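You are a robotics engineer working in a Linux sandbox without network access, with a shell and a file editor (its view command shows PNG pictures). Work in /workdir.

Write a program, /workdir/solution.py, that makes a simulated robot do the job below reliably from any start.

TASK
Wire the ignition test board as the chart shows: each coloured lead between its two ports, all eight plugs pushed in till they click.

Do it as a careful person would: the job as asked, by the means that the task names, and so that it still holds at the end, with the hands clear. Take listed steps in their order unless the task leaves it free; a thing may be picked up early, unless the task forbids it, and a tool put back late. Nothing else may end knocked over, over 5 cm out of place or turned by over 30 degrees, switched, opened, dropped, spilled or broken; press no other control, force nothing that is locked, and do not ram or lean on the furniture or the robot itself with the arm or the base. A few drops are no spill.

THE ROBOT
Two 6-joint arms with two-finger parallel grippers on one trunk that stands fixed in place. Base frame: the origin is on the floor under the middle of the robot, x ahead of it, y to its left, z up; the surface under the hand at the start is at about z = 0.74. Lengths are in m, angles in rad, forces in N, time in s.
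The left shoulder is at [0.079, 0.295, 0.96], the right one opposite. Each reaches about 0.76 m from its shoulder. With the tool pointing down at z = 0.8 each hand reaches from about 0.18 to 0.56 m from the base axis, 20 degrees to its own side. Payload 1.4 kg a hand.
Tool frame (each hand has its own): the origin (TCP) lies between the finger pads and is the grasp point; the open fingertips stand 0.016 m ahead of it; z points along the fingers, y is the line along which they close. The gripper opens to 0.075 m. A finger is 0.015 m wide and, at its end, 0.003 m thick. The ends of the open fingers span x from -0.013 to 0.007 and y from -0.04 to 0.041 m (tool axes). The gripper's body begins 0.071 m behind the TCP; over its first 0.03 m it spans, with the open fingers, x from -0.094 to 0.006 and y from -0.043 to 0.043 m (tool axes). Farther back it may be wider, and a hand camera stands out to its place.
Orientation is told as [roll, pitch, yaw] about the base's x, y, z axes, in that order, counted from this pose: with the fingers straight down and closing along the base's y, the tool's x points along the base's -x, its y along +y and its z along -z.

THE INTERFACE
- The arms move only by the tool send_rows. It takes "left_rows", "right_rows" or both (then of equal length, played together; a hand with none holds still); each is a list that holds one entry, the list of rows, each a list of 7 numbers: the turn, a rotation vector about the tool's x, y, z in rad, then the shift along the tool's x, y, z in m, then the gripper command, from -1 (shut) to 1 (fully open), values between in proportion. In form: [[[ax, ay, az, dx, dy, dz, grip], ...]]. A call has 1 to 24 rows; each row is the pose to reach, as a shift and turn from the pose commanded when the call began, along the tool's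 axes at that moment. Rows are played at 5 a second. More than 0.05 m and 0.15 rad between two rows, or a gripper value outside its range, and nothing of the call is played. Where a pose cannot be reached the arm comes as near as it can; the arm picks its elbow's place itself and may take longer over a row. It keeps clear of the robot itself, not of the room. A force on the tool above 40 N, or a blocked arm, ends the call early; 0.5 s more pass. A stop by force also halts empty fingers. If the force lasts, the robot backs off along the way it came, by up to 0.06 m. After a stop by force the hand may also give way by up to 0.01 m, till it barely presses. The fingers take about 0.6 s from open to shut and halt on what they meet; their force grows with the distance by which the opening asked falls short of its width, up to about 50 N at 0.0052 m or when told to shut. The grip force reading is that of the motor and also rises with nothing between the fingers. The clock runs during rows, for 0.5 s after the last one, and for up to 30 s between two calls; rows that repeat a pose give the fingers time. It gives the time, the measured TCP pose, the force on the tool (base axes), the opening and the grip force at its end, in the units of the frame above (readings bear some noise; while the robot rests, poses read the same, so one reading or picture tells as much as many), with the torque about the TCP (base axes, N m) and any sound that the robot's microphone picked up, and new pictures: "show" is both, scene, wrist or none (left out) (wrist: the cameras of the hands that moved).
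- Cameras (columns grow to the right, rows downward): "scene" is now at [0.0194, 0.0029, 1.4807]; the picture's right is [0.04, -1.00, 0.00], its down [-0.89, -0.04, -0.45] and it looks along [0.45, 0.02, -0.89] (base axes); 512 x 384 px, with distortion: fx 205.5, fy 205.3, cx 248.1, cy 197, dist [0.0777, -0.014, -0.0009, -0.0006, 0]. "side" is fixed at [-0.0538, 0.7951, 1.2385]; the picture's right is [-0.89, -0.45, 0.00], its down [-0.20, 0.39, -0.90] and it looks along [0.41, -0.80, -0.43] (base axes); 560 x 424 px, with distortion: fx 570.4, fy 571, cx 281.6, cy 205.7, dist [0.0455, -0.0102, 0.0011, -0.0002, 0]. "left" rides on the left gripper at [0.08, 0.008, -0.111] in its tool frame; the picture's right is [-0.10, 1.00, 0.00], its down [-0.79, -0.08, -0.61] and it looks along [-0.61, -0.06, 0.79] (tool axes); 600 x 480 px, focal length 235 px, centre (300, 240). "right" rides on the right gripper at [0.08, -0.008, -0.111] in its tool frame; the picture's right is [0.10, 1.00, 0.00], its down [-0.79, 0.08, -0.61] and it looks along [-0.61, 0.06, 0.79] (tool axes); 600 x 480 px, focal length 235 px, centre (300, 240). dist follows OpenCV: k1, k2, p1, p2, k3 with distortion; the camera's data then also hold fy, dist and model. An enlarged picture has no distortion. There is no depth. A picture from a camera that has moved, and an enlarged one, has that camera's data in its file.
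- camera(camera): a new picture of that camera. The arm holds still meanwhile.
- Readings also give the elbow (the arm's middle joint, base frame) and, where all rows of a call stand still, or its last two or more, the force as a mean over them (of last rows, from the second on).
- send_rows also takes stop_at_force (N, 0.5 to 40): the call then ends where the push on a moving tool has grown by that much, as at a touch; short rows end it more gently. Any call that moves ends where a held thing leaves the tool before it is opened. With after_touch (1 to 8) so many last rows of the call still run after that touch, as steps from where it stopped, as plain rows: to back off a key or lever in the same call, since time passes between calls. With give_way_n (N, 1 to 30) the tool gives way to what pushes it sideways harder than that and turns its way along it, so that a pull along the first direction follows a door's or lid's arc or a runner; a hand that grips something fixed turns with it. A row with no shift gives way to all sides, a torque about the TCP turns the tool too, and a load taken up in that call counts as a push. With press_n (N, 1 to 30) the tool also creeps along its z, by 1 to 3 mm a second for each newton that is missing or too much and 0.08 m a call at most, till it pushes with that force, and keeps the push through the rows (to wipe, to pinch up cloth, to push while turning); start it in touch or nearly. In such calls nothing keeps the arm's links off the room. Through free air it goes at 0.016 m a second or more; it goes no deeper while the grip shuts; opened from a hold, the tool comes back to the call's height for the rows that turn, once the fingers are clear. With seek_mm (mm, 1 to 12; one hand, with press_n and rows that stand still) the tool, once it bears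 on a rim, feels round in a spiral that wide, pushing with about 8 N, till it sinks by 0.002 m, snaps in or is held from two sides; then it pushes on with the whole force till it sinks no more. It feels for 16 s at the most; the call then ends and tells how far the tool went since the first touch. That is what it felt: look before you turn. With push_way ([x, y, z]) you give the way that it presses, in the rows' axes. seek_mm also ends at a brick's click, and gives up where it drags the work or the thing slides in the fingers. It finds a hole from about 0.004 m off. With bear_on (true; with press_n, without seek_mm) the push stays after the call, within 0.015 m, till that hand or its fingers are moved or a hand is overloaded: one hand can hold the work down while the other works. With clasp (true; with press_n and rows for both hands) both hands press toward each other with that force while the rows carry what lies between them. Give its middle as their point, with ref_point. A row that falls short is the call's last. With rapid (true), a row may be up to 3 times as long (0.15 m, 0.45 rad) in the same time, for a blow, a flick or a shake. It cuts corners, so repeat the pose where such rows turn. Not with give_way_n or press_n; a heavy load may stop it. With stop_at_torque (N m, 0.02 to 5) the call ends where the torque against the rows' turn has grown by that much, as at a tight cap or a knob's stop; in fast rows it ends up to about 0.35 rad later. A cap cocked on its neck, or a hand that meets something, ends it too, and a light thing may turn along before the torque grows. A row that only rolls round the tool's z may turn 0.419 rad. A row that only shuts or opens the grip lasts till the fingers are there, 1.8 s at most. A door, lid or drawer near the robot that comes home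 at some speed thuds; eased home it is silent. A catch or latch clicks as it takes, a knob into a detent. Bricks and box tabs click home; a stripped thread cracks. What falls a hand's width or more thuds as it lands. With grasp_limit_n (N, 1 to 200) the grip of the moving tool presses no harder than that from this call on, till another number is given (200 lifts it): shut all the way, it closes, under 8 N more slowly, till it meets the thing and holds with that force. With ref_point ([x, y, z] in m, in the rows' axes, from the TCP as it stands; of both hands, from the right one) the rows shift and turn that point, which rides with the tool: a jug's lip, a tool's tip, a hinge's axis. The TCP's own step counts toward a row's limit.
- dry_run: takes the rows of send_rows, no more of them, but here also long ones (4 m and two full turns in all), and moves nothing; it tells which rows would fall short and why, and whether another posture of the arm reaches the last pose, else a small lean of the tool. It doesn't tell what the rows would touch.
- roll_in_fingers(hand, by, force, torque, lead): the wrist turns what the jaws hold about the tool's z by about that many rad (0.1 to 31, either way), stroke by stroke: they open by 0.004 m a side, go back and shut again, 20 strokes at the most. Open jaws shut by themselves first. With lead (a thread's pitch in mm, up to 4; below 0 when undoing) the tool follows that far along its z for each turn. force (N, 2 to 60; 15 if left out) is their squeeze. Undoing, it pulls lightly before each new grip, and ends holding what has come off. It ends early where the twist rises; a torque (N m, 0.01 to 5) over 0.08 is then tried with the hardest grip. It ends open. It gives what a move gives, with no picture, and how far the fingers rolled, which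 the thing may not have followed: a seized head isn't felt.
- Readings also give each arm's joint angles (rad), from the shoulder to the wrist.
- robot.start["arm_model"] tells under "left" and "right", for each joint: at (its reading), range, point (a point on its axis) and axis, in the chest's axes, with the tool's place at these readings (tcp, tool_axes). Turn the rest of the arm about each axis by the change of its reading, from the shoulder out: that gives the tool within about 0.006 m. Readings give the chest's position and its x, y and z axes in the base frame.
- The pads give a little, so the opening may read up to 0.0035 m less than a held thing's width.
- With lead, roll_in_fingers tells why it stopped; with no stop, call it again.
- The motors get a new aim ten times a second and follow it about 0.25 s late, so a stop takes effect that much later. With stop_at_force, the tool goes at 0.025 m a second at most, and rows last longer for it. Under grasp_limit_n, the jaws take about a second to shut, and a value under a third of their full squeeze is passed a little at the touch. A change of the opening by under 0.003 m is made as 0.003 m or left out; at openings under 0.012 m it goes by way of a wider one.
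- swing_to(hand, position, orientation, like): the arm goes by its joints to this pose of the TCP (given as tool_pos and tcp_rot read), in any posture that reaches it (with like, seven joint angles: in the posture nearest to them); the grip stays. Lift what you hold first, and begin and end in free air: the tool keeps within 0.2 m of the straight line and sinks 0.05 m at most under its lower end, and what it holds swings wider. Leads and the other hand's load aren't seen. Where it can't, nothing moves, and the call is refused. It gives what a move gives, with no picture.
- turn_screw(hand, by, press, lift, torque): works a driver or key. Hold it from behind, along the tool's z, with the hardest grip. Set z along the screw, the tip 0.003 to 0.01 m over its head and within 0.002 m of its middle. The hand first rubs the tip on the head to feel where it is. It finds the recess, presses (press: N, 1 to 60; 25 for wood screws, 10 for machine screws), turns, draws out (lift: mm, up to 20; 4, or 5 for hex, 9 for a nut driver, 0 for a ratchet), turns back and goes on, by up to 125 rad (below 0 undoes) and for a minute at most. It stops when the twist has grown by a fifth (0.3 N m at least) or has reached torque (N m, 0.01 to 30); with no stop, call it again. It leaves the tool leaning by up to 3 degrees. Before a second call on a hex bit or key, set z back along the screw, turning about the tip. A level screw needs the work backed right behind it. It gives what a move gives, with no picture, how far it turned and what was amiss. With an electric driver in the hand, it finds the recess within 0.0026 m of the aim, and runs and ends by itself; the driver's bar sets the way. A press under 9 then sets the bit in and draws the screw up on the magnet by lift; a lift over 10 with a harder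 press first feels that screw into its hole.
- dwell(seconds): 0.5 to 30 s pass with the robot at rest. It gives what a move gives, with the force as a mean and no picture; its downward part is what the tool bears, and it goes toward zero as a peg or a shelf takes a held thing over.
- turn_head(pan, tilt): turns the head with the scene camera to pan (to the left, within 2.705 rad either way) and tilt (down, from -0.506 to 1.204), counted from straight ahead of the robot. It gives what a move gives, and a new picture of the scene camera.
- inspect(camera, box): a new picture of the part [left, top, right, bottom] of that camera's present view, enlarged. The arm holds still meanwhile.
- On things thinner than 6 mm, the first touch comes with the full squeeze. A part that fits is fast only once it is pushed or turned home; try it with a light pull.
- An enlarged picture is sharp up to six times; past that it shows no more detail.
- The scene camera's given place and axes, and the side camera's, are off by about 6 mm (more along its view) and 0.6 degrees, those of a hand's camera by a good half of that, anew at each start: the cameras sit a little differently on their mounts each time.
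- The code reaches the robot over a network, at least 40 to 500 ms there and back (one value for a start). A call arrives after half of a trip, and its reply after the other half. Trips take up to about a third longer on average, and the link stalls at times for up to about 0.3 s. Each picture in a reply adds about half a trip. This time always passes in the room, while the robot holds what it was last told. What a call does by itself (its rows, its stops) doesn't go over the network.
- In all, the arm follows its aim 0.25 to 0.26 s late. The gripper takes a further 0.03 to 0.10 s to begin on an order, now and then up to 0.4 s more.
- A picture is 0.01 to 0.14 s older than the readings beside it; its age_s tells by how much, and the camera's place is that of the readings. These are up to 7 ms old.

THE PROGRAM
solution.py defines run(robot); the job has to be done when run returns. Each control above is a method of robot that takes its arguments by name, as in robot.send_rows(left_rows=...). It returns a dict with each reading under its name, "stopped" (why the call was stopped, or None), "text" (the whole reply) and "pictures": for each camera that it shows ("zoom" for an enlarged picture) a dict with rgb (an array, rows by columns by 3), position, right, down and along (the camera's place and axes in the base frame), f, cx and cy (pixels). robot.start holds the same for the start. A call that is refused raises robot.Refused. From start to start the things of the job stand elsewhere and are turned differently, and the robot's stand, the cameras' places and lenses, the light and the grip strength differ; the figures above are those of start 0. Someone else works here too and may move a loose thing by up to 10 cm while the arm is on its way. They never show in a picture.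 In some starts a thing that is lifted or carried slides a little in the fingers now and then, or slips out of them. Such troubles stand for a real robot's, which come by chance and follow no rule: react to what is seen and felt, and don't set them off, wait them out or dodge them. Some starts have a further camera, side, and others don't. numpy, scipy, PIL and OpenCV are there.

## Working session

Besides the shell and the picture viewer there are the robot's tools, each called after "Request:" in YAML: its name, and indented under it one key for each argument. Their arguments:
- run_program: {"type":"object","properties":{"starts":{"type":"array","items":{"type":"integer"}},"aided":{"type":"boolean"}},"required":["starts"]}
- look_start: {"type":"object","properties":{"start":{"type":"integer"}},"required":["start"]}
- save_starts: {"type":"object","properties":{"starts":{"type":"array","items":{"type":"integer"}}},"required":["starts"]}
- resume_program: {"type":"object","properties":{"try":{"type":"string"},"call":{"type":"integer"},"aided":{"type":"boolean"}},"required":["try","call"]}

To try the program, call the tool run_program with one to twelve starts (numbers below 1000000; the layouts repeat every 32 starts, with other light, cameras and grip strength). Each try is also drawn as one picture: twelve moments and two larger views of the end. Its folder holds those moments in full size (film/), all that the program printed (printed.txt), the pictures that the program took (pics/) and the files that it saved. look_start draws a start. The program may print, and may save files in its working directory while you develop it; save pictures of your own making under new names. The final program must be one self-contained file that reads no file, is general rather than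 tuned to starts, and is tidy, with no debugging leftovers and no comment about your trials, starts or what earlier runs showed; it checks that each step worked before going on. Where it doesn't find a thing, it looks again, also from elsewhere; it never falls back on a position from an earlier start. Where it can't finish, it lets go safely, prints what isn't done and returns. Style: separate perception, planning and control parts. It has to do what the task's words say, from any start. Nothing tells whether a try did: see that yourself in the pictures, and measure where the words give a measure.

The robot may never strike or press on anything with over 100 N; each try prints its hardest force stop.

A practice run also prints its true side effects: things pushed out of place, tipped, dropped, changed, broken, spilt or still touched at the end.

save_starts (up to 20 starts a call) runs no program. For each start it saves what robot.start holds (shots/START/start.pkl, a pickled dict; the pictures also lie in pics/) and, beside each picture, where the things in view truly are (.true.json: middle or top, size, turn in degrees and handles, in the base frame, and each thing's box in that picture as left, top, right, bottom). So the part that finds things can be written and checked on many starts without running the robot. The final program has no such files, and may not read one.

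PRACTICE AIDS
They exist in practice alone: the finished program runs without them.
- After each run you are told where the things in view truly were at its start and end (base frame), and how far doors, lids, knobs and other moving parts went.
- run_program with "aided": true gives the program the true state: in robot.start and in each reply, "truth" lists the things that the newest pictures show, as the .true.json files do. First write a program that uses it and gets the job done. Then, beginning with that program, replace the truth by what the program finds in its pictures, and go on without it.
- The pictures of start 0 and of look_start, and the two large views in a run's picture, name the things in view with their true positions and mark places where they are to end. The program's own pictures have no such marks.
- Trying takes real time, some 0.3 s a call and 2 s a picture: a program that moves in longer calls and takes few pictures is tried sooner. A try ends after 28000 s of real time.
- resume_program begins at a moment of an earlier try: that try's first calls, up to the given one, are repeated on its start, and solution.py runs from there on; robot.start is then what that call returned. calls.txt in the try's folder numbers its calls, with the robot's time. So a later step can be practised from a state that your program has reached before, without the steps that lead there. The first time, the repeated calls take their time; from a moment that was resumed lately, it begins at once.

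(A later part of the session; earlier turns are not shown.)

```bash
cd /workdir; cat src/b_board.py
```

```text
# ======================================================================================
# Perception
# ======================================================================================

class View:
    """A picture and the camera that took it."""

    def __init__(self, picture):
        axes = np.c_[picture["right"], picture["down"], picture["along"]]
        self.pose = pose(Rotation.from_matrix(axes).as_matrix(), picture["position"])
        self.rgb = np.asarray(picture["rgb"], np.float32)
        self.grey = self.rgb.mean(-1)
        self.size = np.array(self.grey.shape[::-1])
        self.focal = np.array([picture["f"], picture.get("fy") or picture["f"]], float)
        self.centre = np.array([picture["cx"], picture["cy"]], float)
        self.distortion = picture.get("dist")
        self._tints = {}

    @property
    def eye(self):
        return self.pose[:3, 3]

    def moved(self, frame):
        view = copy.copy(self)
        view.pose = frame @ self.pose
        return view

    def tint(self, colour):
        if colour not in self._tints:
            self._tints[colour] = colour_map(self.rgb, colour)
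        return self._tints[colour]

    def depth(self, points):
        return (points - self.eye) @ self.pose[:3, 2]

    def pixels_per_metre(self, point):
        return self.focal[0] / max(self.depth(point), 0.03)

    def project(self, points):
        local = (points - self.eye) @ self.pose[:3, :3]
        flat = local[..., :2] / np.maximum(local[..., 2:], 1e-3)
        if self.distortion is not None:
            k1, k2, p1, p2, k3 = self.distortion
            x, y = flat[..., :1], flat[..., 1:]
            r2 = np.minimum(x * x + y * y, 4.0)
            flat = flat * (1 + r2 * (k1 + r2 * (k2 + r2 * k3))) + np.concatenate(
                [2 * p1 * x * y + p2 * (r2 + 2 * x * x), p1 * (r2 + 2 * y * y) + 2 * p2 * x * y], -1)
        return flat * self.focal + self.centre

    def ray(self, pixel):
        return unit(self.pose[:3, :3] @ np.r_[(pixel - self.centre) / self.focal, 1.0])

    def on_level(self, pixel, z):
        ray = self.ray(pixel)
        return self.eye + ray * (z - self.eye[2]) / ray[2]

    def border(self, point):
        """How many pixels inside the picture a point shows."""
        pixel = self.project(point)
        return min(*pixel, *(self.size - pixel))

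    def sample(self, image, points, quality=cv2.INTER_LINEAR):
        """The image's values at a two-dimensional array of points; zero outside it."""
        pixels = np.clip(self.project(points) - 0.5, -9, 9999).astype(np.float32)
        return cv2.remap(image, pixels[..., 0], pixels[..., 1], quality)

    def box(self, points, most=6.0):
        """The part of the picture to enlarge so that it shows all these points."""
        pixels = self.project(np.reshape(points, (-1, 3)))
        low, high = pixels.min(0), pixels.max(0)
        size = self.size * np.clip(((high - low) / self.size).max(), 1 / most, 1)
        corner = np.clip((low + high - size) / 2, 0, self.size - size)
        return [float(v) for v in (*corner, *(corner + size))]


def best_index(scores):
    return np.array(np.unravel_index(np.argmax(scores), scores.shape))


def summit(scores):
    """The best score's place as (column, row), between pixels; None at the edge."""
    row, col = best_index(scores)
    if not (0 < row < scores.shape[0] - 1 and 0 < col < scores.shape[1] - 1):
        return None
    w = scores[row - 1:row + 2, col - 1:col + 2].astype(float)
    mixed = (w[2, 2] + w[0, 0] - w[0, 2] - w[2, 0]) / 4
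    curve = np.array([[w[1, 2] + w[1, 0] - 2 * w[1, 1], mixed],
                      [mixed, w[2, 1] + w[0, 1] - 2 * w[1, 1]]])
    if np.linalg.det(curve) <= 0:
        return None
    slope = np.array([w[1, 2] - w[1, 0], w[2, 1] - w[0, 1]]) / 2
    return np.array([col, row]) - np.clip(np.linalg.solve(curve, slope), -1, 1)


# ---- The board -----------------------------------------------------------------------

def board_frame(x, y, yaw):
    return pose(turn(yaw * UP), [x, y, TABLE_Z + PORT_HEIGHT])


def spot_board(view):
    """The board's rough frame, from its black unit on its pale plate; None if unseen."""
    step = 4 * MM
    xs, ys = np.arange(0.15, 0.95, step), np.arange(-0.7, 0.7, step)
    local = grid(np.arange(-0.085, 0.17, step), np.arange(-0.26, 0.26, step))
    model = np.where(local[..., 0] < PLATE_FRONT - 0.008, 0.4, 1.0).astype(np.float32)
    model[(np.abs(local[..., 0] - 0.038) < 0.057) & (np.abs(local[..., 1]) < 0.094)] = 0
    best_score, best = 0.6, None
    for yaw in np.radians(np.arange(-30, 31, 3)):
        plan = grid(xs, ys, TABLE_Z + PORT_HEIGHT - 0.01) @ turn(yaw * UP).T
        scores = cv2.matchTemplate(view.sample(view.grey, plan), model, cv2.TM_CCOEFF_NORMED)
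        if scores.max() > best_score:
            origin = plan[tuple(best_index(scores))] - turn(yaw * UP) @ local[0, 0]
            best_score, best = scores.max(), board_frame(*origin[:2], yaw)
    return best


def hole_scores(view, frame, name, reach, step):
    """How much each place round a port's nominal one looks like its open hole."""
    radius = np.linalg.norm(grid(*[np.arange(-12, 13) * step] * 2), axis=-1)
    model = ramp(radius, 1.5 * MM, 2.6 * MM)
    if name.isdigit():
        model = model * (1 - ramp(radius, 2.6 * MM, 3.7 * MM))
    offsets = np.arange(-reach - 12, reach + 13) * step
    image = view.sample(view.grey, apply(frame, grid(offsets, PORT_Y[name] + offsets)), cv2.INTER_CUBIC)
    return cv2.matchTemplate(image, model.astype(np.float32), cv2.TM_CCOEFF_NORMED)


def clearest(views, point):
    return max(views, key=lambda view: view.border(point))


def find_holes(views, frame):
    """For each port whose hole is seen, the view that shows it and its pixel there."""
    step, reach, slack = 0.5 * MM, 70, 20
    owner = {name: clearest(views, apply(frame, [0, y, 0])) for name, y in PORT_Y.items()}
    scores = {name: hole_scores(owner[name], frame, name, reach, step) for name in PORT_Y}
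    spread = {name: cv2.dilate(s, np.ones((7, 19))) for name, s in scores.items()}
    options = []
    for slant in np.radians(np.arange(-2.4, 2.5, 0.6)):
        skew = {name: int(round(slant * y / step)) for name, y in PORT_Y.items()}
        total = sum(np.roll(spread[name], -skew[name], 0) for name in PORT_Y)[slack:-slack, slack:-slack]
        options.append((total.max(), best_index(total) + slack, skew))
    _, (row, col), skew = max(options, key=lambda option: option[0])
    holes = {}
    for name, y in PORT_Y.items():
        top, left = max(row + skew[name] - 7, 0), col - 13
        window = scores[name][top:top + 15, left:left + 27]
        peak = summit(window)
        if peak is not None and window.max() > 0.6:
            offset = (peak[::-1] + (top, left) - reach) * step
            holes[name] = owner[name], owner[name].project(apply(frame, [offset[0], y + offset[1], 0]))
    return holes


Landmark = namedtuple("Landmark", "middle corners image")


class Board:
    """The test board: its place, its ports and the look of its printing."""

    def __init__(self, views, rough):
        holes = find_holes(views, rough)
        if len(holes) < len(PORT_Y):
            raise Setback("the board's ports were not all seen")
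        eye = views[0].eye

        def misfit(x):
            error, frame = twist(x[3:], eye), board_frame(*x[:3])
            misses = [view.moved(error).project(apply(frame, [0, PORT_Y[name], 0])) - pixel
                      for name, (view, pixel) in holes.items()]
            return np.r_[np.ravel(misses) / 0.4, x[3:6] / 0.008, x[6:] / 0.007]

        fit = least_squares(misfit, np.r_[rough[:2, 3], turn_vector(rough[:3, :3])[2], np.zeros(6)])
        if np.abs(fit.fun).max() > 5:
            raise Setback("the board's ports do not line up")
        self.frame = board_frame(*fit.x[:3])
        self.scene_error = twist(fit.x[3:], eye)
        self.top = self.frame[2, 3]
        self.seated = set()
        self.ports = {name: view.moved(self.scene_error).on_level(pixel, self.top)
                      for name, (view, pixel) in holes.items()}
        views = [view.moved(self.scene_error) for view in views]
        patches = [(0, y, 0, 0.008, 0.010) for y in PORT_Y.values()]
        patches += [(LETTER_X, y, 0, 0.0115, 0.014) for y in PORT_Y.values()]
        labels = [self._landmark(views, LABEL_X, y, PLATE_HEIGHT - PORT_HEIGHT, 0.0095, 0.012)
                  for y in np.linspace(-0.256, 0.256, 39)]
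        ink = np.array([label.image[12:-12, 30:-30].std(1).mean() for label in labels])
        self.landmarks = [self._landmark(views, *patch) for patch in patches]
        self.landmarks += [label for label, amount in zip(labels, ink) if amount > 0.2 * ink.max()]

    def _landmark(self, views, x, y, z, half_x, half_y):
        xs, ys = (np.linspace(-half, half, int(half / (0.15 * MM))) for half in (half_x, half_y))
        points = self.point(grid(x + xs, y + ys, z))
        view = clearest(views, self.point([x, y, z]))
        return Landmark(self.point([x, y, z]), points[[0, 0, -1, -1], [0, -1, -1, 0]],
                        view.sample(view.grey, points, cv2.INTER_CUBIC))

    def point(self, local):
        return apply(self.frame, local)

    def local(self, points):
        return apply(inverse(self.frame), points)

    def ground(self, points):
        """The height of the table, the plate or the port blocks under these points."""
        x, y, _ = np.moveaxis(self.local(points), -1, 0)
        on_plate = (x > PLATE_FRONT) & (x < PLATE_BACK) & (np.abs(y) < PLATE_SIDE)
        blocks = (np.abs(y) < 0.094) & (x < 0.093)
        for port_y in PORT_Y.values():
            blocks = blocks | ((np.abs(y - port_y) < 0.021) & (x < 0.034))
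        return TABLE_Z + np.where(blocks & (x > BLOCK_FRONT), PORT_HEIGHT, on_plate * PLATE_HEIGHT)


def landmark_scores(view, landmark, reach):
    """Correlation of a landmark with the view, for shifts up to reach; None if unseen."""
    corners = view.project(landmark.corners) - 0.5
    if view.depth(landmark.corners).min() < 0.04 or cv2.contourArea(corners.astype(np.float32)) < 50:
        return None
    low, high = np.floor(corners.min(0)).astype(int), np.ceil(corners.max(0)).astype(int) + 1
    first, last = np.maximum(low - reach, 0), np.minimum(high + reach, view.size)
    if (last - first < high - low + 2).any():
        return None
    rows, cols = landmark.image.shape
    warp = cv2.getPerspectiveTransform(
        np.float32([[0, 0], [cols - 1, 0], [cols - 1, rows - 1], [0, rows - 1]]),
        np.float32((corners - low + 0.5) * 3 - 0.5))
    size = tuple(int(v) for v in high - low)
    model, inside = (
        cv2.resize(cv2.warpPerspective(image, warp, (3 * size[0], 3 * size[1]), borderMode=mode),
                   size, interpolation=cv2.INTER_AREA)
        for image, mode in ((landmark.image, cv2.BORDER_REPLICATE),
                            (np.ones_like(landmark.image), cv2.BORDER_CONSTANT)))
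    inside = (inside > 0.9).astype(np.float32)
    count = inside.sum()
    if count < 30:
        return None
    model = (model - (model * inside).sum() / count) * inside
    image = view.grey[first[1]:last[1], first[0]:last[0]]
    image = image - image.mean()
    total, squares = (cv2.matchTemplate(v, inside, cv2.TM_CCORR) for v in (image, image * image))
    contrast = np.sqrt(np.maximum(squares - total ** 2 / count, 0) + 9 * count)
    found = cv2.matchTemplate(image, model / np.linalg.norm(model), cv2.TM_CCORR) / contrast
    scores = np.zeros((2 * reach + 1, 2 * reach + 1), np.float32)
    left, top = first - low + reach
    scores[top:top + found.shape[0], left:left + found.shape[1]] = found
    return scores


def common_shift(view, board, reach):
    """The small turn of the camera that best brings the landmarks onto the picture."""
    maps = [landmark_scores(view, landmark, reach) for landmark in board.landmarks]
    votes = [cv2.dilate(ramp(m, 0.55, 1), np.ones((13, 13))) for m in maps if m is not None]
    if not votes:
        return np.zeros(3)
    down, right = (best_index(cv2.GaussianBlur(sum(votes), (0, 0), 3)) - reach) / view.focal[0]
    return view.pose[:3, :3] @ np.array([down, -right, 0]) * 0.8


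def register(view, board, rough):
    """The motion that puts a hand camera where the board shows it to be, or None."""
    change = np.zeros(6)
    if rough:
        change[:3] = common_shift(view, board, 56)
    stages = [(22, 4.0), (12, 2.0)] * rough + [(9, 1.2), (4, 0.6), (3, 0.4)]
    for reach, spread in stages:
        placed, points, pixels = view.moved(twist(change, view.eye)), [], []
        for landmark in board.landmarks:
            scores = landmark_scores(placed, landmark, reach)
            peak = None if scores is None or scores.max() < 0.65 else summit(scores)
            if peak is not None:
                points.append(landmark.middle)
                pixels.append(placed.project(landmark.middle) + peak - reach)
        if len(points) < 4:
            return None
        points, pixels = np.array(points), np.array(pixels)

        def misses(x):
            return view.moved(twist(x, view.eye)).project(points) - pixels

        for scale in (3 * spread, 1.5 * spread, spread):
            weights = 1 / scale / (1 + (misses(change) ** 2).sum(1, keepdims=True) / (2 * scale) ** 2)
            change = least_squares(
                lambda x: np.r_[(misses(x) * weights).ravel(), x[:3] / 0.06, x[3:] / 0.012],
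                change, method="lm").x
    agreeing = (np.linalg.norm(misses(change), axis=1) < 1.0).sum()
    if agreeing < max(5, 0.6 * len(points)) or np.linalg.norm(change[3:]) > 0.05:
        return None
    return twist(change, view.eye)


# ---- Colours and the chart -----------------------------------------------------------

def colour_map(rgb, colour):
    """From 0 to 1, how much each pixel looks like a lead of this colour."""
    r, g, b = np.moveaxis(cv2.GaussianBlur(rgb, (0, 0), 0.7), -1, 0)
    if colour == "red":
        return ramp((r - np.maximum(g, b)) / (r + 20), 0.2, 0.42) * ramp((g - b) / (r + 20), 0.3, 0.18)
    if colour == "green":
        return ramp((g - np.maximum(r, b)) / (g + 20), 0.04, 0.2)
    if colour == "yellow":
        return ramp((np.minimum(r, g) - b) / (g + 20), 0.3, 0.52) * ramp(g / (r + 1), 0.6, 0.72)
    mat = (b > 1.2 * r) & (b > g) & (b > 35)
    level = np.median(g[mat]) if mat.mean() > 0.03 else 0.5 * np.percentile(g, 95)
    least, most = np.minimum(np.minimum(r, g), b), np.maximum(np.maximum(r, g), b)
    return ramp(least / level, 1.1, 1.55) * ramp(least / (most + 1), 0.62, 0.76)


def square_chart(view):
    """The wiring diagram seen square on, with its black box at a fixed place."""
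    light = view.rgb.max(-1)
    dark = (light < 0.48 * np.percentile(light, 85)).astype(np.uint8)
    solid = cv2.morphologyEx(cv2.morphologyEx(dark, cv2.MORPH_OPEN, np.ones((3, 3))),
                             cv2.MORPH_CLOSE, np.ones((5, 5)))
    for outline in cv2.findContours(solid, cv2.RETR_LIST, cv2.CHAIN_APPROX_NONE)[0]:
        hull = cv2.convexHull(outline)[:, 0]
        left, top, width, height = cv2.boundingRect(hull)
        if min(left, top, *(view.size - (left + width, top + height))) < 3:
            continue
        if width < view.size[0] / 8 or not 1.1 < width / height < 2.6:
            continue
        corners = [hull[np.argmax(hull @ way)] for way in ([-1, -1], [1, -1], [1, 1], [-1, 1])]
        warp = cv2.getPerspectiveTransform(np.float32(corners),
                                           np.float32([[220, 0], [420, 0], [420, 150], [220, 150]]))
        yield cv2.warpPerspective(view.rgb, warp, (640, 200), flags=cv2.INTER_CUBIC)


def port_columns(chart):
    """The columns of the diagram's large port letters, from left to right."""
    grey = chart.mean(-1)
    ink = grey < 0.55 * np.percentile(grey, 80)
    ink[:, 224:416] = ~ink[:, 224:416]
    ink[:, 212:224] = ink[:, 416:426] = False
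    strokes = cv2.morphologyEx(ink[48:120].astype(np.uint8), cv2.MORPH_OPEN, np.ones((3, 3)))
    _, _, stats, _ = cv2.connectedComponentsWithStats(strokes)
    columns = np.sort([left + width // 2 for left, top, width, height, _ in stats[1:]
                       if top > 0 and top + height < 72 and height > 25 and 12 < width < 45])
    return [*columns[columns < 220][-3:], *columns[(columns > 220) & (columns < 420)], *columns[columns > 420][:2]]


def wire_colour(strip):
    """The colour of the drawn wire that runs down through this strip, or None."""
    for colour in ("red", "yellow", "green"):
        if colour_map(strip, colour).mean() > 0.08:
            return colour
    shade = strip.mean((0, 2))
    return "white" if shade.min() < 0.85 * np.median(shade) else None


def read_chart(view):
    """For each wired port, the colour that the chart gives it."""
    for chart in square_chart(view):
        columns = port_columns(chart)
        if len(columns) == len(PORT_Y):
            wires = {name: wire_colour(chart[162:182, max(col - 17, 0):col + 18])
                     for name, col in zip(PORT_Y, columns)}
            if all(list(wires.values()).count(colour) == 2 for colour in COLOURS):
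                return {name: colour for name, colour in wires.items() if colour}
    raise Setback("the chart could not be read")
```

```bash
cd /workdir; cat dev/exp2.py dev/exp3.py dev/exp4.py; cat dev/sum.sh; cat dev/phases.py; ls dev runs
```

```text
_ph=Transfer.push_home
def _state(self,hole,label):
    arm=self.arm; arm.locate(self.board,False); tool=arm.tool; read=arm.chain.tool_at(arm.angles)
    t=[x for x in PX.last.get('truth',[]) if x['name'].startswith(self.move.colour) and 'plug' in x['name']]
    t=min(t,key=lambda x:np.linalg.norm(np.array(x['centre'])-hole)) if t else {}
    held,sh=measure_held(arm.zoom(plug_surroundings(self.held,0.004)),self.held); self.held=held
    B=np.array([self.side,np.cross(UP,self.side),UP])
    if 'tool0' not in ST: ST.update(tool0=tool,read0=read,q0=arm.angles)
    d=lambda a,b:f"{_n(B@(apply(a,GRIP_POINT)-apply(b,GRIP_POINT)))}{_n(B@turn_vector(a[:3,:3]@b[:3,:3].T),57.3)}"
    _bi.print(label,'true',d(tool,ST['tool0']),'tip',_n(B@(self.plug.tip-hole)),'tilt',_n(B[:2]@self.plug.axis,57.3),'lean%.1f'%np.degrees(held.lean),'T',t.get('tilt'),arm.heard)
def _exp(self,hole):
    if len(PX.log)<=PX.upto: return _ph(self,hole)
    arm,start,top=self.arm,self.arm.tool,self.plug.tip[2]
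    _state(self,hole,'F0')
    for f in (3,6,8,10,11.5,0):
        arm.press(shifted(start,-min(top-self.plug.tip[2]+0.002,0.007)*UP),-f*UP,self.held.face,0.02); _state(self,hole,f'F{f}'+('B' if PX.log[-1][2].get('stopped') else ''))
    raise Ended()
Transfer.push_home=_exp

def _profile(self,rest,loads):
    arm=self.arm; B=np.array([self.side,np.cross(UP,self.side),-UP])
    angles=arm._angles_for(rest,arm.angles); J=arm.chain.jacobian(angles,self.held.face)
    steps=[arm.command]
    for f in loads:
        c=arm.chain.within(angles-arm.stiction.sag+(J.T@(arm.error[:3,:3].T@(np.array(f[:3],float)@B))+arm.chain.forward(angles)[2]@(np.array((*f[3:],0,0)[:2])@B[:2]))/JOINT_STIFFNESS)
        n=int(np.ceil(row_share(arm.chain.tool_at(steps[-1]),arm.chain.tool_at(c),0.048)*1.03))
        steps+=list(np.linspace(steps[-1],c,max(n,1)+1))[1:]
    s0=inverse(arm.chain.tool_at(arm.command)); P=[s0@arm.chain.tool_at(a) for a in steps[1:]]
    r=PX.dry_run(**{arm.hand+'_rows':[[[*map(float,turn_vector(p[:3,:3])),*map(float,p[:3,3]),-1.0] for p in P]]})
    if 'short' in r['text'] and 'by' in r['text']: return 'DRY '+r['text'][:200]
    ok=arm._play(steps[1:]); return f'{len(steps)-1}rows {ok}'
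def _exp(self,hole):
    if len(PX.log)<=PX.upto: return _ph(self,hole)
    arm,start,top=self.arm,self.arm.tool,self.plug.tip[2]
    _state(self,hole,'F0')
    rest=shifted(start,(hole[2]-0.010-top)*UP)
    for name,loads in EXPS:
        s=_profile(self,rest,loads)
        _state(self,hole,name+' '+s)
        if 'False' in s: _bi.print(TR[-3:]); break
        if any('snap' in h for h in arm.heard): break
    raise Ended()
Transfer.push_home=_exp
def hold(f,n=8,l=(0,0)): return [(0,0,f/2),(0,0,f)]+[(*l,f)]*n+[(0,0,0),(0,0,0)]
def circle(f,r): return [(0,0,f/2),(0,0,f)]+[(r*np.cos(a),r*np.sin(a),f) for a in np.arange(0,12)*np.pi/4]+[(0,0,0),(0,0,0)]
def tilted(f,m,n=6): return [(0,0,f/2),(0,0,f,*m)]+[(0,0,f,*m)]*n+[(0,0,0),(0,0,0)]
def ramp_(f,l,n=6): return [(l[0]/2,l[1]/2,f/2),(*l,f)]+[(*l,f)]*n+[(0,0,0),(0,0,0)]
def slow(f,l,n=18): return [(l[0]*k,l[1]*k,f*k) for k in np.linspace(0.3,1,n-1)]+[(0,0,0)]
EXPS=[('F7',hold(7,3)),('fast24 long',ramp_(24,(-3,0),11)),('slow24',slow(24,(-3,0),17)),('slow24',slow(24,(-3,0),17))]

def _exp(self,hole):
    if len(PX.log)<=PX.upto: return _ph(self,hole)
    arm,start,top=self.arm,self.arm.tool,self.plug.tip[2]
    rest=shifted(start,(hole[2]-0.010-top)*UP)
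    _profile(self,rest,hold(7,3)); _state(self,hole,'F7')
    B=np.array([self.side,np.cross(UP,self.side),-UP])
    angles=arm._angles_for(rest,arm.angles); J=arm.chain.jacobian(angles,self.held.face)
    def cmd(f): return arm.chain.within(angles-arm.stiction.sag+J.T@(arm.error[:3,:3].T@(np.array(f,float)@B))/JOINT_STIFFNESS)
    for lim in (12,16,19,22):
        steps=list(np.linspace(arm.command,cmd((-3,0,24)),23))[1:]
        s0=inverse(arm.chain.tool_at(arm.command)); P=[s0@arm.chain.tool_at(a) for a in steps]
        r=arm._call('send_rows',**{arm.hand+'_rows':[[[*map(float,turn_vector(p[:3,:3])),*map(float,p[:3,3]),-1.0] for p in P]]},stop_at_force=lim)
        _bi.print(lim,r['stopped'],r[arm.hand+'_ft_force'],_n(arm.angles-angles,1e3,0),[l for l in r['text'].split('\n') if 'heard' in l or 'force on' in l and l!=r['stopped']])
        arm.command=arm.angles if r['stopped'] else steps[-1]
        _profile(self,rest,[(0,0,0)]*2); _state(self,hole,'')
        if any('snap' in h for h in arm.heard): break
    raise Ended()
Transfer.push_home=_exp
#!/bin/bash
# sum.sh RUN : short summary of traces
for d in /workdir/runs/$1*; do [ -f $d/trace.txt ] || continue; echo "== $(basename $d) $(grep -E CHOOSE $d/trace.txt | awk '{printf "%s:%s-%s-%s ",$1,substr($4,1,1),substr($5,1,1),$6}')"
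grep -E "SETBACK|NOLOC|plug None|fingers None|TXT|Error|REST|stands.*False|PRINT" $d/trace.txt | grep -vE "heard: snap|TXT \['stopped in row [0-9]+ \((left|right) hand\): the arm was blocked; the commanded pose is now the measured one'\]|All eight" | sed 's/; the commanded pose is now the measured one//; s/, approached as far as the arm can//; s/ err\[.*//' | cut -c1-${2:-120} | head -${3:-14}; done
import sys,glob,re
for run in sys.argv[1:]:
  for d in sorted(glob.glob(f'/workdir/runs/{run}*')):
    try: L=open(d+'/trace.txt').read().split('\n')
    except: continue
    out=[];c=g=e=None
    for l in L:
        if not l.strip() or not l.split()[0].isdigit(): continue
        n=int(l.split()[0])
        if 'CHOOSE' in l: c=n; w=l.split(); ch=w[3][0]+w[4][0]+w[5]
        if ' grip 0.0 ' in l: out.append(f'{ch}:p{n-c}')
        if ' loc tip' in l and 'err' in l: e=n
        if ' press 5 ' in l and e: out.append(f'e{n-e}'); e=None
    print(d[-10:],' '.join(out))
dev:
base.py
build.sh
cams005.pkl
e1.py
e10.py
e2.py
e3.py
e4.py
e5.py
e6.py
e7.py
e8.py
e9.py
ed.py
ev_hand.py
ev_head.py
ev_reg.py
exp1.py
exp2.py
exp3.py
exp4.py
fits.py
harness.py
kin.py
lib0.py
lib1.py
mkset.py
model.py
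out.png
phases.py
pics.py
plan_all.py
plug0.py
pushes.py
reg0.py
set_023.0.pkl
set_023.1.pkl
set_023.4.pkl
set_023.7.pkl
sh2.py
sheet.py
sol023.py
sol025.py
src_v1
src_v2
sum.sh
t1.py
t10.py
t11.py
t16.py
t17.py
t2.py
t23.py
t3.py
t30.py
t31.py
t4.py
t40.py
t41.py
t5.py
t6.py
t7.py
t8.py
t9.py
u1.py
u2.py
u3.py
vis.py

runs:
003_start2
004_start0
005_start0
006_start0
007_start0
008_start0
009_start0
010_start0
011_start0
012_start0
013_start0
014_start12
014_start19
014_start2
014_start23
014_start25
014_start6
014_start8
014_start9
015_start0
016_start0
017_start0
018_start0
019_start0
020_start0
021_start0
021_start3
021_start4
021_start7
022_start4
023_start0
023_start1
023_start4
023_start7
024_start1
025_start0
025_start1
025_start2
025_start3
025_start6
025_start8
026_start6
027_start6
028_start6
029_start8
030_start2
031_start0
032_start8
033_start8
034_start8
035_start8
036_start8
037_start8
038_start8
039_start8
```

```bash
cd /workdir; python3 dev/phases.py 025; dev/sum.sh 025 130 12; sed -n 1,75p runs/025_start1/trace.txt | cut -c1-150
```

```text
025_start0 lwC:p11 e15 lw1:p14 e9 lrA:p10 e13 lr2:p14 e11 lr2:p12 e7 ryE:p11 e11 ly4:p12 ry4:p10 e11 rgD:p10 e9 rg5:p28 e13
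025_start1 lwC:p10 e45 lw1:p18 e9 lrA:p10 e11 lr2:p14 rr2:p14 lr2:p12 e13 ryE:p12 e16 ry4:p10 ry4:p10 e17 rgD:p14 e15 rg5:p16 e13 e11
025_start2 rgD:p16 e11 ly4:p10 e17 lg5:p10 e11 ryE:p12 e15 e19 ryE:p10 e7 e24 rw1:p13 e16 lwC:p12 e44 lrA:p17 e13 e24 lr2:p12 e11
025_start3 lwC:p13 rw1:p12 e15 lwC:p10 e37 rgD:p12 e15 ryE:p11 e14 ly4:p26 ry4:p18 rg5:p18 e26 ry4:p12 ly4:p14 e11 lrA:p19 e9 lr2:p12 lr2:p10 e11 lrA:p24 e7
025_start6 rwC:p14 e47 e40 lwC:p11 e15 rw1:p16 lw1:p12 rw1:p14 e11 e29 rw1:p28 e7 lrA:p13 e16 lg5:p12 e14 rgD:p12 e13 e24 rgD:p14 e9 e13 ryE:p14 e20 ry4:p14 ry4:p12 e9
025_start8 rgD:p11 e7 e14 rg5:p12 e11 lwC:p22 e11 rw1:p20
== 025_start0 10:l-w-C 50:l-w-1 86:l-r-A 123:l-r-2 171:r-r-2 176:l-r-2 208:r-y-E 243:l-y-4 265:r-y-4 300:r-g-D 334:r-g-5 
158 TXT ["left hand out of reach: row 4 (row 4: the arm would meet the robot's body; short by 0.018 m and 0.07 rad)"]
164 TXT ['stopped in row 2 (left hand): the force on the tool passed its limit at 40 N (the readings are from after the stop)']
165 TXT ['stopped in row 4 (left hand): the force on the tool passed its limit at 44 N (the readings are from after the stop)']
166 TXT ['stopped in row 4 (left hand): the force on the tool passed its limit at 46 N (the readings are from after the stop)']
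166 SETBACK the plug sticks in port 2
173 SETBACK the red plug was not under the hand
257 REST [-152.7 46.9 -13.2] [-0.48 0.84 0.26]
== 025_start1 10:l-w-C 79:l-w-1 120:r-g-D 148:l-r-A 184:l-r-2 206:r-r-2 230:l-r-2 270:r-y-E 312:r-y-4 332:r-y-4 374:r-g-D 420:r-g-5 
145 SETBACK could not get the fingers round the green plug
201 TXT ['stopped in row 13 (left hand): the held thing left the tool']
201 SETBACK the left arm was stopped on its way
222 REST [-125.6 -60.9 -12.1] [-0.39 -0.88 0.26]
324 REST [-184.2 30.0 -13.0] [-0.59 0.81 0.09]
418 SETBACK no loose plug was seen within reach
== 025_start2 10:r-g-D 51:l-y-4 92:l-g-5 128:r-y-E 210:r-y-E 215:r-y-E 283:l-w-C 288:r-w-1 330:l-w-C 358:l-w-C 388:l-w-C 457:l-r-A 538:l-r-2 
200 SETBACK the plug did not click
200 REST [-169.3 -226.1 -12.4] [-0.56 -0.62 0.54]
210  stands green False 0
211 TXT ['right hand out of reach: row 12 (row 12: joint 4 at its end (1 is at the shoulder); short by 0.004 m and 0.017 rad)']
211 SETBACK the right arm was stopped on its way
215  stands green False 0.76
284 TXT ['left hand out of reach: row 18 (row 18: joint 4 at its end (1 is at the shoulder); short by 0.006 m and 0.035 rad)']
284 SETBACK the left arm was stopped on its way
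355 SETBACK could not get the fingers round the white plug
385 SETBACK could not get the fingers round the white plug
== 025_start3 10:l-w-C 38:r-w-1 79:l-w-C 107:l-w-C 127:l-w-C 188:r-g-D 229:r-y-E 269:r-y-4 299:l-y-4 335:r-y-4 361:r-g-5 419:r-y-4 441:l-y-4 480:l-r-A 530:l-r-A 538:l-r-2 560:l-r-2 597:l-r-A 607:l-r-A 612:l-r-A 
 26 TXT ["left hand out of reach: row 16 (row 16: the arm would meet the robot's body; short by 0.004 m and 0.105 rad)"]
 26 SETBACK the left arm was stopped on its way
 26 REST [-143.3 90.1 -12.7] [0.00 0.84 0.54]
104 SETBACK could not get the fingers round the white plug
124 plug None 0.23
124 plug None 0.29
124 SETBACK lost sight of the white plug
296 SETBACK could not get the fingers round the yellow plug
327 REST [-155.7 47.7 -14.3] [-0.50 0.86 0.09]
356 TXT ['stopped in row 15 (right hand): the held thing left the tool']
356 SETBACK the right arm was stopped on its way
366 plug None 0.52
== 025_start6 10:r-w-C 149:l-w-C 189:r-w-1 215:l-w-1 232:r-w-1 327:r-w-1 377:l-r-A 475:l-g-5 517:r-g-D 524:r-g-D 612:r-g-D 642:r-g-D 706:r-y-E 756:r-y-4 782:r-y-4 
138 SETBACK the plug did not click
138 REST [-137.8 -202.8 -9.9] [0.09 -0.83 0.54]
146 TXT ['right hand out of reach: row 4 (row 4: joint 4 at its end (1 is at the shoulder); short by 0.034 m and 0.017 rad)']
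146 SETBACK the right arm was stopped on its way
207 REST [-136.4 -39.3 -7.3] [-0.59 -0.81 -0.04]
227 SETBACK the left hand does not hold a plug
316 SETBACK the plug did not click
316 REST [-114.3 -49.4 -5.3] [-0.48 -0.83 0.27]
323 TXT ['right hand out of reach: row 2 (row 2: joint 4 at its end (1 is at the shoulder); short by 0.007 m and 0.017 rad)']
323 SETBACK the right arm was stopped on its way
323 PRINT While clearing off: the right arm was stopped on its way
417 TXT ["left hand out of reach: row 1 (row 1: the arm would meet the robot's body; short by 0.03 m and 0.087 rad)", 'stopped in 
== 025_start8 12:r-g-D 72:r-g-5 109:l-w-C 157:l-w-1 162:r-w-1 192:l-w-1 217:r-w-1 231:l-w-1 254:r-w-1 279:r-w-1 284:l-w-1 289:r-w-1 296:l-w-1 301:r-w-1 308:l-w-1 313:r-w-1 333:l-w-1 338:r-w-1 348:l-w-1 
  2 fingers None
 39 TXT ["right hand out of reach: row 4 (row 4: the arm would meet the robot's body; short by 0.007 m and 0.035 rad)", 'stopped i
 40 TXT ["right hand out of reach: row 4 (row 4: the arm would meet the robot's body; short by 0.02 m and 0.07 rad)"]
 44 TXT ['stopped in row 1 (right hand): the force on the tool passed its limit at 42 N (the readings are from after the stop)']
159 SETBACK the white plug was not under the hand
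184 REST [-114.3 -53.3 -9.8] [-0.50 -0.87 -0.04]
214 TXT ['stopped in row 4 (left hand): the force on the tool passed its limit at 40 N (the readings are from after the stop)']
214 SETBACK the left arm was stopped on its way
227 TXT ['stopped in row 3 (right hand): the force on the tool passed its limit at 40 N (the readings are from after the stop)']
227 SETBACK the right arm was stopped on its way
228 TXT ['right hand out of reach: row 5 (row 5: joint 4 at its end (1 is at the shoulder); short by 0.013 m and 0.0 rad)']
228 SETBACK the right arm was stopped on its way
  2 fingers [-2.1 -1.9 -3.1]
  4 fingers [-3.4 -2.0 1.0]
 10 CHOOSE t=7 left white C 1.5 [-157.2 136.8 -36.3] hd93 dip0 truth-err[2.0 0.6 -2.3] dip0 lean33 roll0 c0.0 crowd [0.0, 0.0, 0.0, 0.0, 0.0, 0.0, 0.0
 12  loc  err[-16.6 -0.8 1.6][0.2 -2.9 -0.0]
 13  plug [-159.0 135.9 -33.1] hd93 dip0 sh0.87 truth-err[0.1 -0.2 0.9] dip0 miss [-0.8 11.6 -55.7]
 13  replan lean33 roll-0 c0.0
 15  plug [-157.6 135.8 -32.0] hd93 dip-0 sh0.89 truth-err[1.5 -0.3 2.0] dip0 miss [-1.2 -0.1 -22.6]
 15  replan lean33 roll0 c0.0
 17  plug [-157.5 134.8 -32.0] hd93 dip-0 sh0.89 truth-err[1.6 -1.3 2.0] dip0 miss [-0.1 0.4 -8.6]
 19  plug [-156.9 134.9 -31.7] hd93 dip0 sh0.84 truth-err[2.3 -1.2 2.3] dip0 miss [0.5 1.6 -0.4]
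 20  grip 0.0 0.0104
 22  held out12.2 deep5.7 y-0.1 lean34.9 yaw-0.3 sh0.79 w10.4 truth-err[0.1 -0.3 2.9] dip0
 24  loc tip[6.1 -0.3 27.2] tilt[-1.6 -1.0] err[-22.2 0.2 6.2][-0.6 -1.4 0.8]
 25  held out12.2 deep5.3 y-0.0 lean34.3 yaw0.2 sh0.85 w10.4 truth-err[0.1 -0.0 0.1] dip88
 27  loc tip[3.0 -0.1 4.6] tilt[-0.5 -0.0]
 29  loc tip[0.7 -0.4 2.6] tilt[-0.7 -0.1]
 30  held out12.2 deep5.5 y-0.0 lean34.0 yaw0.3 sh0.81 w10.4 truth-err[-0.3 -0.3 -0.4] dip89
 32  loc tip[-1.3 -1.0 -0.7] tilt[-1.0 -0.1]
 34  loc tip[-1.4 -0.9 -0.7] tilt[-1.0 -0.1]
 36  loc tip[0.9 -2.3 3.7] tilt[-0.8 -0.0]
 38  loc tip[-1.5 -1.2 3.0] tilt[-0.6 -0.1]
 40  loc tip[-0.4 -1.3 3.1] tilt[-0.7 -0.1]
 42  loc tip[-0.8 -0.8 2.6] tilt[-0.7 -0.1]
 43  held out12.2 deep5.3 y-0.2 lean33.0 yaw0.7 sh0.79 w10.4 truth-err[0.4 -0.0 -0.5] dip89
 45  loc tip[-3.0 0.9 -0.3] tilt[-1.7 0.4]
 47  loc tip[-2.8 0.9 -0.4] tilt[-1.7 0.4]
 49  loc tip[0.5 -0.4 3.2] tilt[-1.7 0.5]
 51  loc tip[0.5 -0.6 3.6] tilt[-1.9 0.5]
 53  loc tip[0.7 -0.5 4.6] tilt[-1.5 0.3]
 54  held out12.3 deep3.3 y-0.2 lean31.7 yaw0.6 sh0.81 w10.4 truth-err[1.8 -0.4 -0.7] dip89
 56  loc tip[1.1 -0.5 6.2] tilt[-0.1 -0.0]
 57  held out12.3 deep3.0 y-0.2 lean31.7 yaw0.6 sh0.79 w10.4 truth-err[1.7 -0.3 -0.6] dip88
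 59  loc tip[0.7 1.0 -0.9] tilt[-0.6 0.2]
 61  loc tip[0.7 1.0 -0.9] tilt[-0.7 0.2]
 63  loc tip[1.5 -0.3 3.9] tilt[-0.3 0.0]
 65  loc tip[0.7 -0.3 3.0] tilt[-0.3 0.1]
 66  held out12.3 deep3.0 y-0.2 lean31.5 yaw0.6 sh0.83 w10.4 truth-err[1.9 -0.5 -1.0] dip88
 68  loc tip[-0.3 -0.6 -1.4] tilt[-1.0 0.4]
 69  press 5 [0.3, -0.7, 2.8] [-1.5 0.6 0.7]
 70  press 9 [0.3, 0.0, 7.2] [-2.0 -1.4 -4.7]
 71 TXT ['stopped in row 3 (left hand): the arm was blocked; the commanded pose is now the measured one']
 71  press 13 [-1.9, 1.2, 1.1] [0.0 -1.1 3.1]
 72 TXT ['heard: snap', 'stopped in row 4 (left hand): the arm was blocked; the commanded pose is now the measured one']
 72  press 16 [3.2, 0.5, -5.5] [-0.1 -1.8 -0.9]
 73  press -0 [3.1, -0.4, -3.2] [1.0 -1.9 0.3]
 74  loc tip[-1.2 0.0 -14.5] tilt[-1.2 0.2]
 75  grip 0.021 0.0213
 79  stands white True 0.49
 79 CHOOSE t=93 left white 1 -29.8 [-172.9 41.1 -33.6] hd-176 dip9 truth-err[2.8 -0.4 -2.5] dip20 lean33 roll-0 c0.0 crowd [0.0, 0.0, 0.0, 0.0, 0.0, 0
 81  loc  err[-16.2 2.3 -3.5][0.9 -2.5 0.1]
 82  plug [-175.5 41.4 -29.4] hd-177 dip18 sh0.78 truth-err[-0.5 0.1 0.7] dip20 miss [-0.7 -7.0 -49.8]
 82  replan lean33 roll-0 c0.0
 84  plug [-175.2 42.7 -31.1] hd-177 dip18 sh0.83 truth-err[-0.2 1.4 -0.9] dip20 miss [-5.1 -1.2 -28.2]
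 86  plug [-174.1 43.4 -31.3] hd-177 dip19 sh0.82 truth-err[1.9 2.2 -1.2] dip20 miss [-1.4 1.5 -22.3]
 86  replan lean33 roll-0 c0.0
 88  plug [-177.4 44.0 -30.2] hd-170 dip20 sh0.82 truth-err[1.7 2.0 -0.2] dip21 miss [1.5 0.7 -6.0]
 90  plug [-176.6 41.7 -32.6] hd-174 dip16 sh0.81 truth-err[2.3 2.1 -1.2] dip17 miss [-0.1 -4.2 -2.8]
 92  plug [-177.8 40.0 -31.9] hd-174 dip17 sh0.86 truth-err[1.1 0.5 -0.5] dip17 miss [0.2 -2.7 -9.0]
 94  plug [-177.9 40.2 -31.8] hd-174 dip16 sh0.85 truth-err[1.0 0.6 -0.5] dip17 miss [-0.6 0.2 -10.3]
 96  plug [-175.8 41.2 -32.4] hd-175 dip15 sh0.83 truth-err[3.0 2.6 -0.9] dip15 miss [-2.3 -0.4 0.7]
 97  grip 0.0 0.0099
 99  held out9.2 deep6.5 y-0.1 lean31.8 yaw-0.0 sh0.82 w9.9 truth-err[1.0 1.0 -0.7] dip13
101  loc tip[6.5 1.6 27.0] tilt[-1.8 0.3] err[-23.0 0.7 5.7][-0.6 -1.1 0.9]
102  held out9.2 deep4.8 y-0.2 lean29.6 yaw0.3 sh0.85 w9.9 truth-err[1.5 -0.4 -0.2] dip88
104  loc tip[-0.5 -0.9 7.8] tilt[-0.3 -0.5]
106  loc tip[0.8 -0.1 3.5] tilt[-0.9 -0.2]
107  held out9.2 deep4.8 y-0.2 lean29.9 yaw0.4 sh0.83 w9.9 truth-err[1.2 -0.3 -0.6] dip89
109  loc tip[0.9 -0.2 -1.1] tilt[-0.8 0.1]
110  press 5 [3.5, -0.6, 2.0] [-1.5 -0.1 -0.0]
111 TXT ['stopped in row 3 (left hand): the arm was blocked; the commanded pose is now the measured one']
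111  press 9 [-0.9, 1.1, -0.1] [0.6 -0.3 -0.7]
112 TXT ['stopped in row 7 (left hand): the arm was blocked; the commanded pose is now the measured one']
112  press 13 [-2.4, 1.1, 2.1] [0.6 -0.7 1.3]
113 TXT ['heard: snap', 'stopped in row 4 (left hand): the arm was blocked; the commanded pose is now the measured one']
113  press 16 [2.9, -0.2, -2.3] [0.2 -0.2 -1.9]
```

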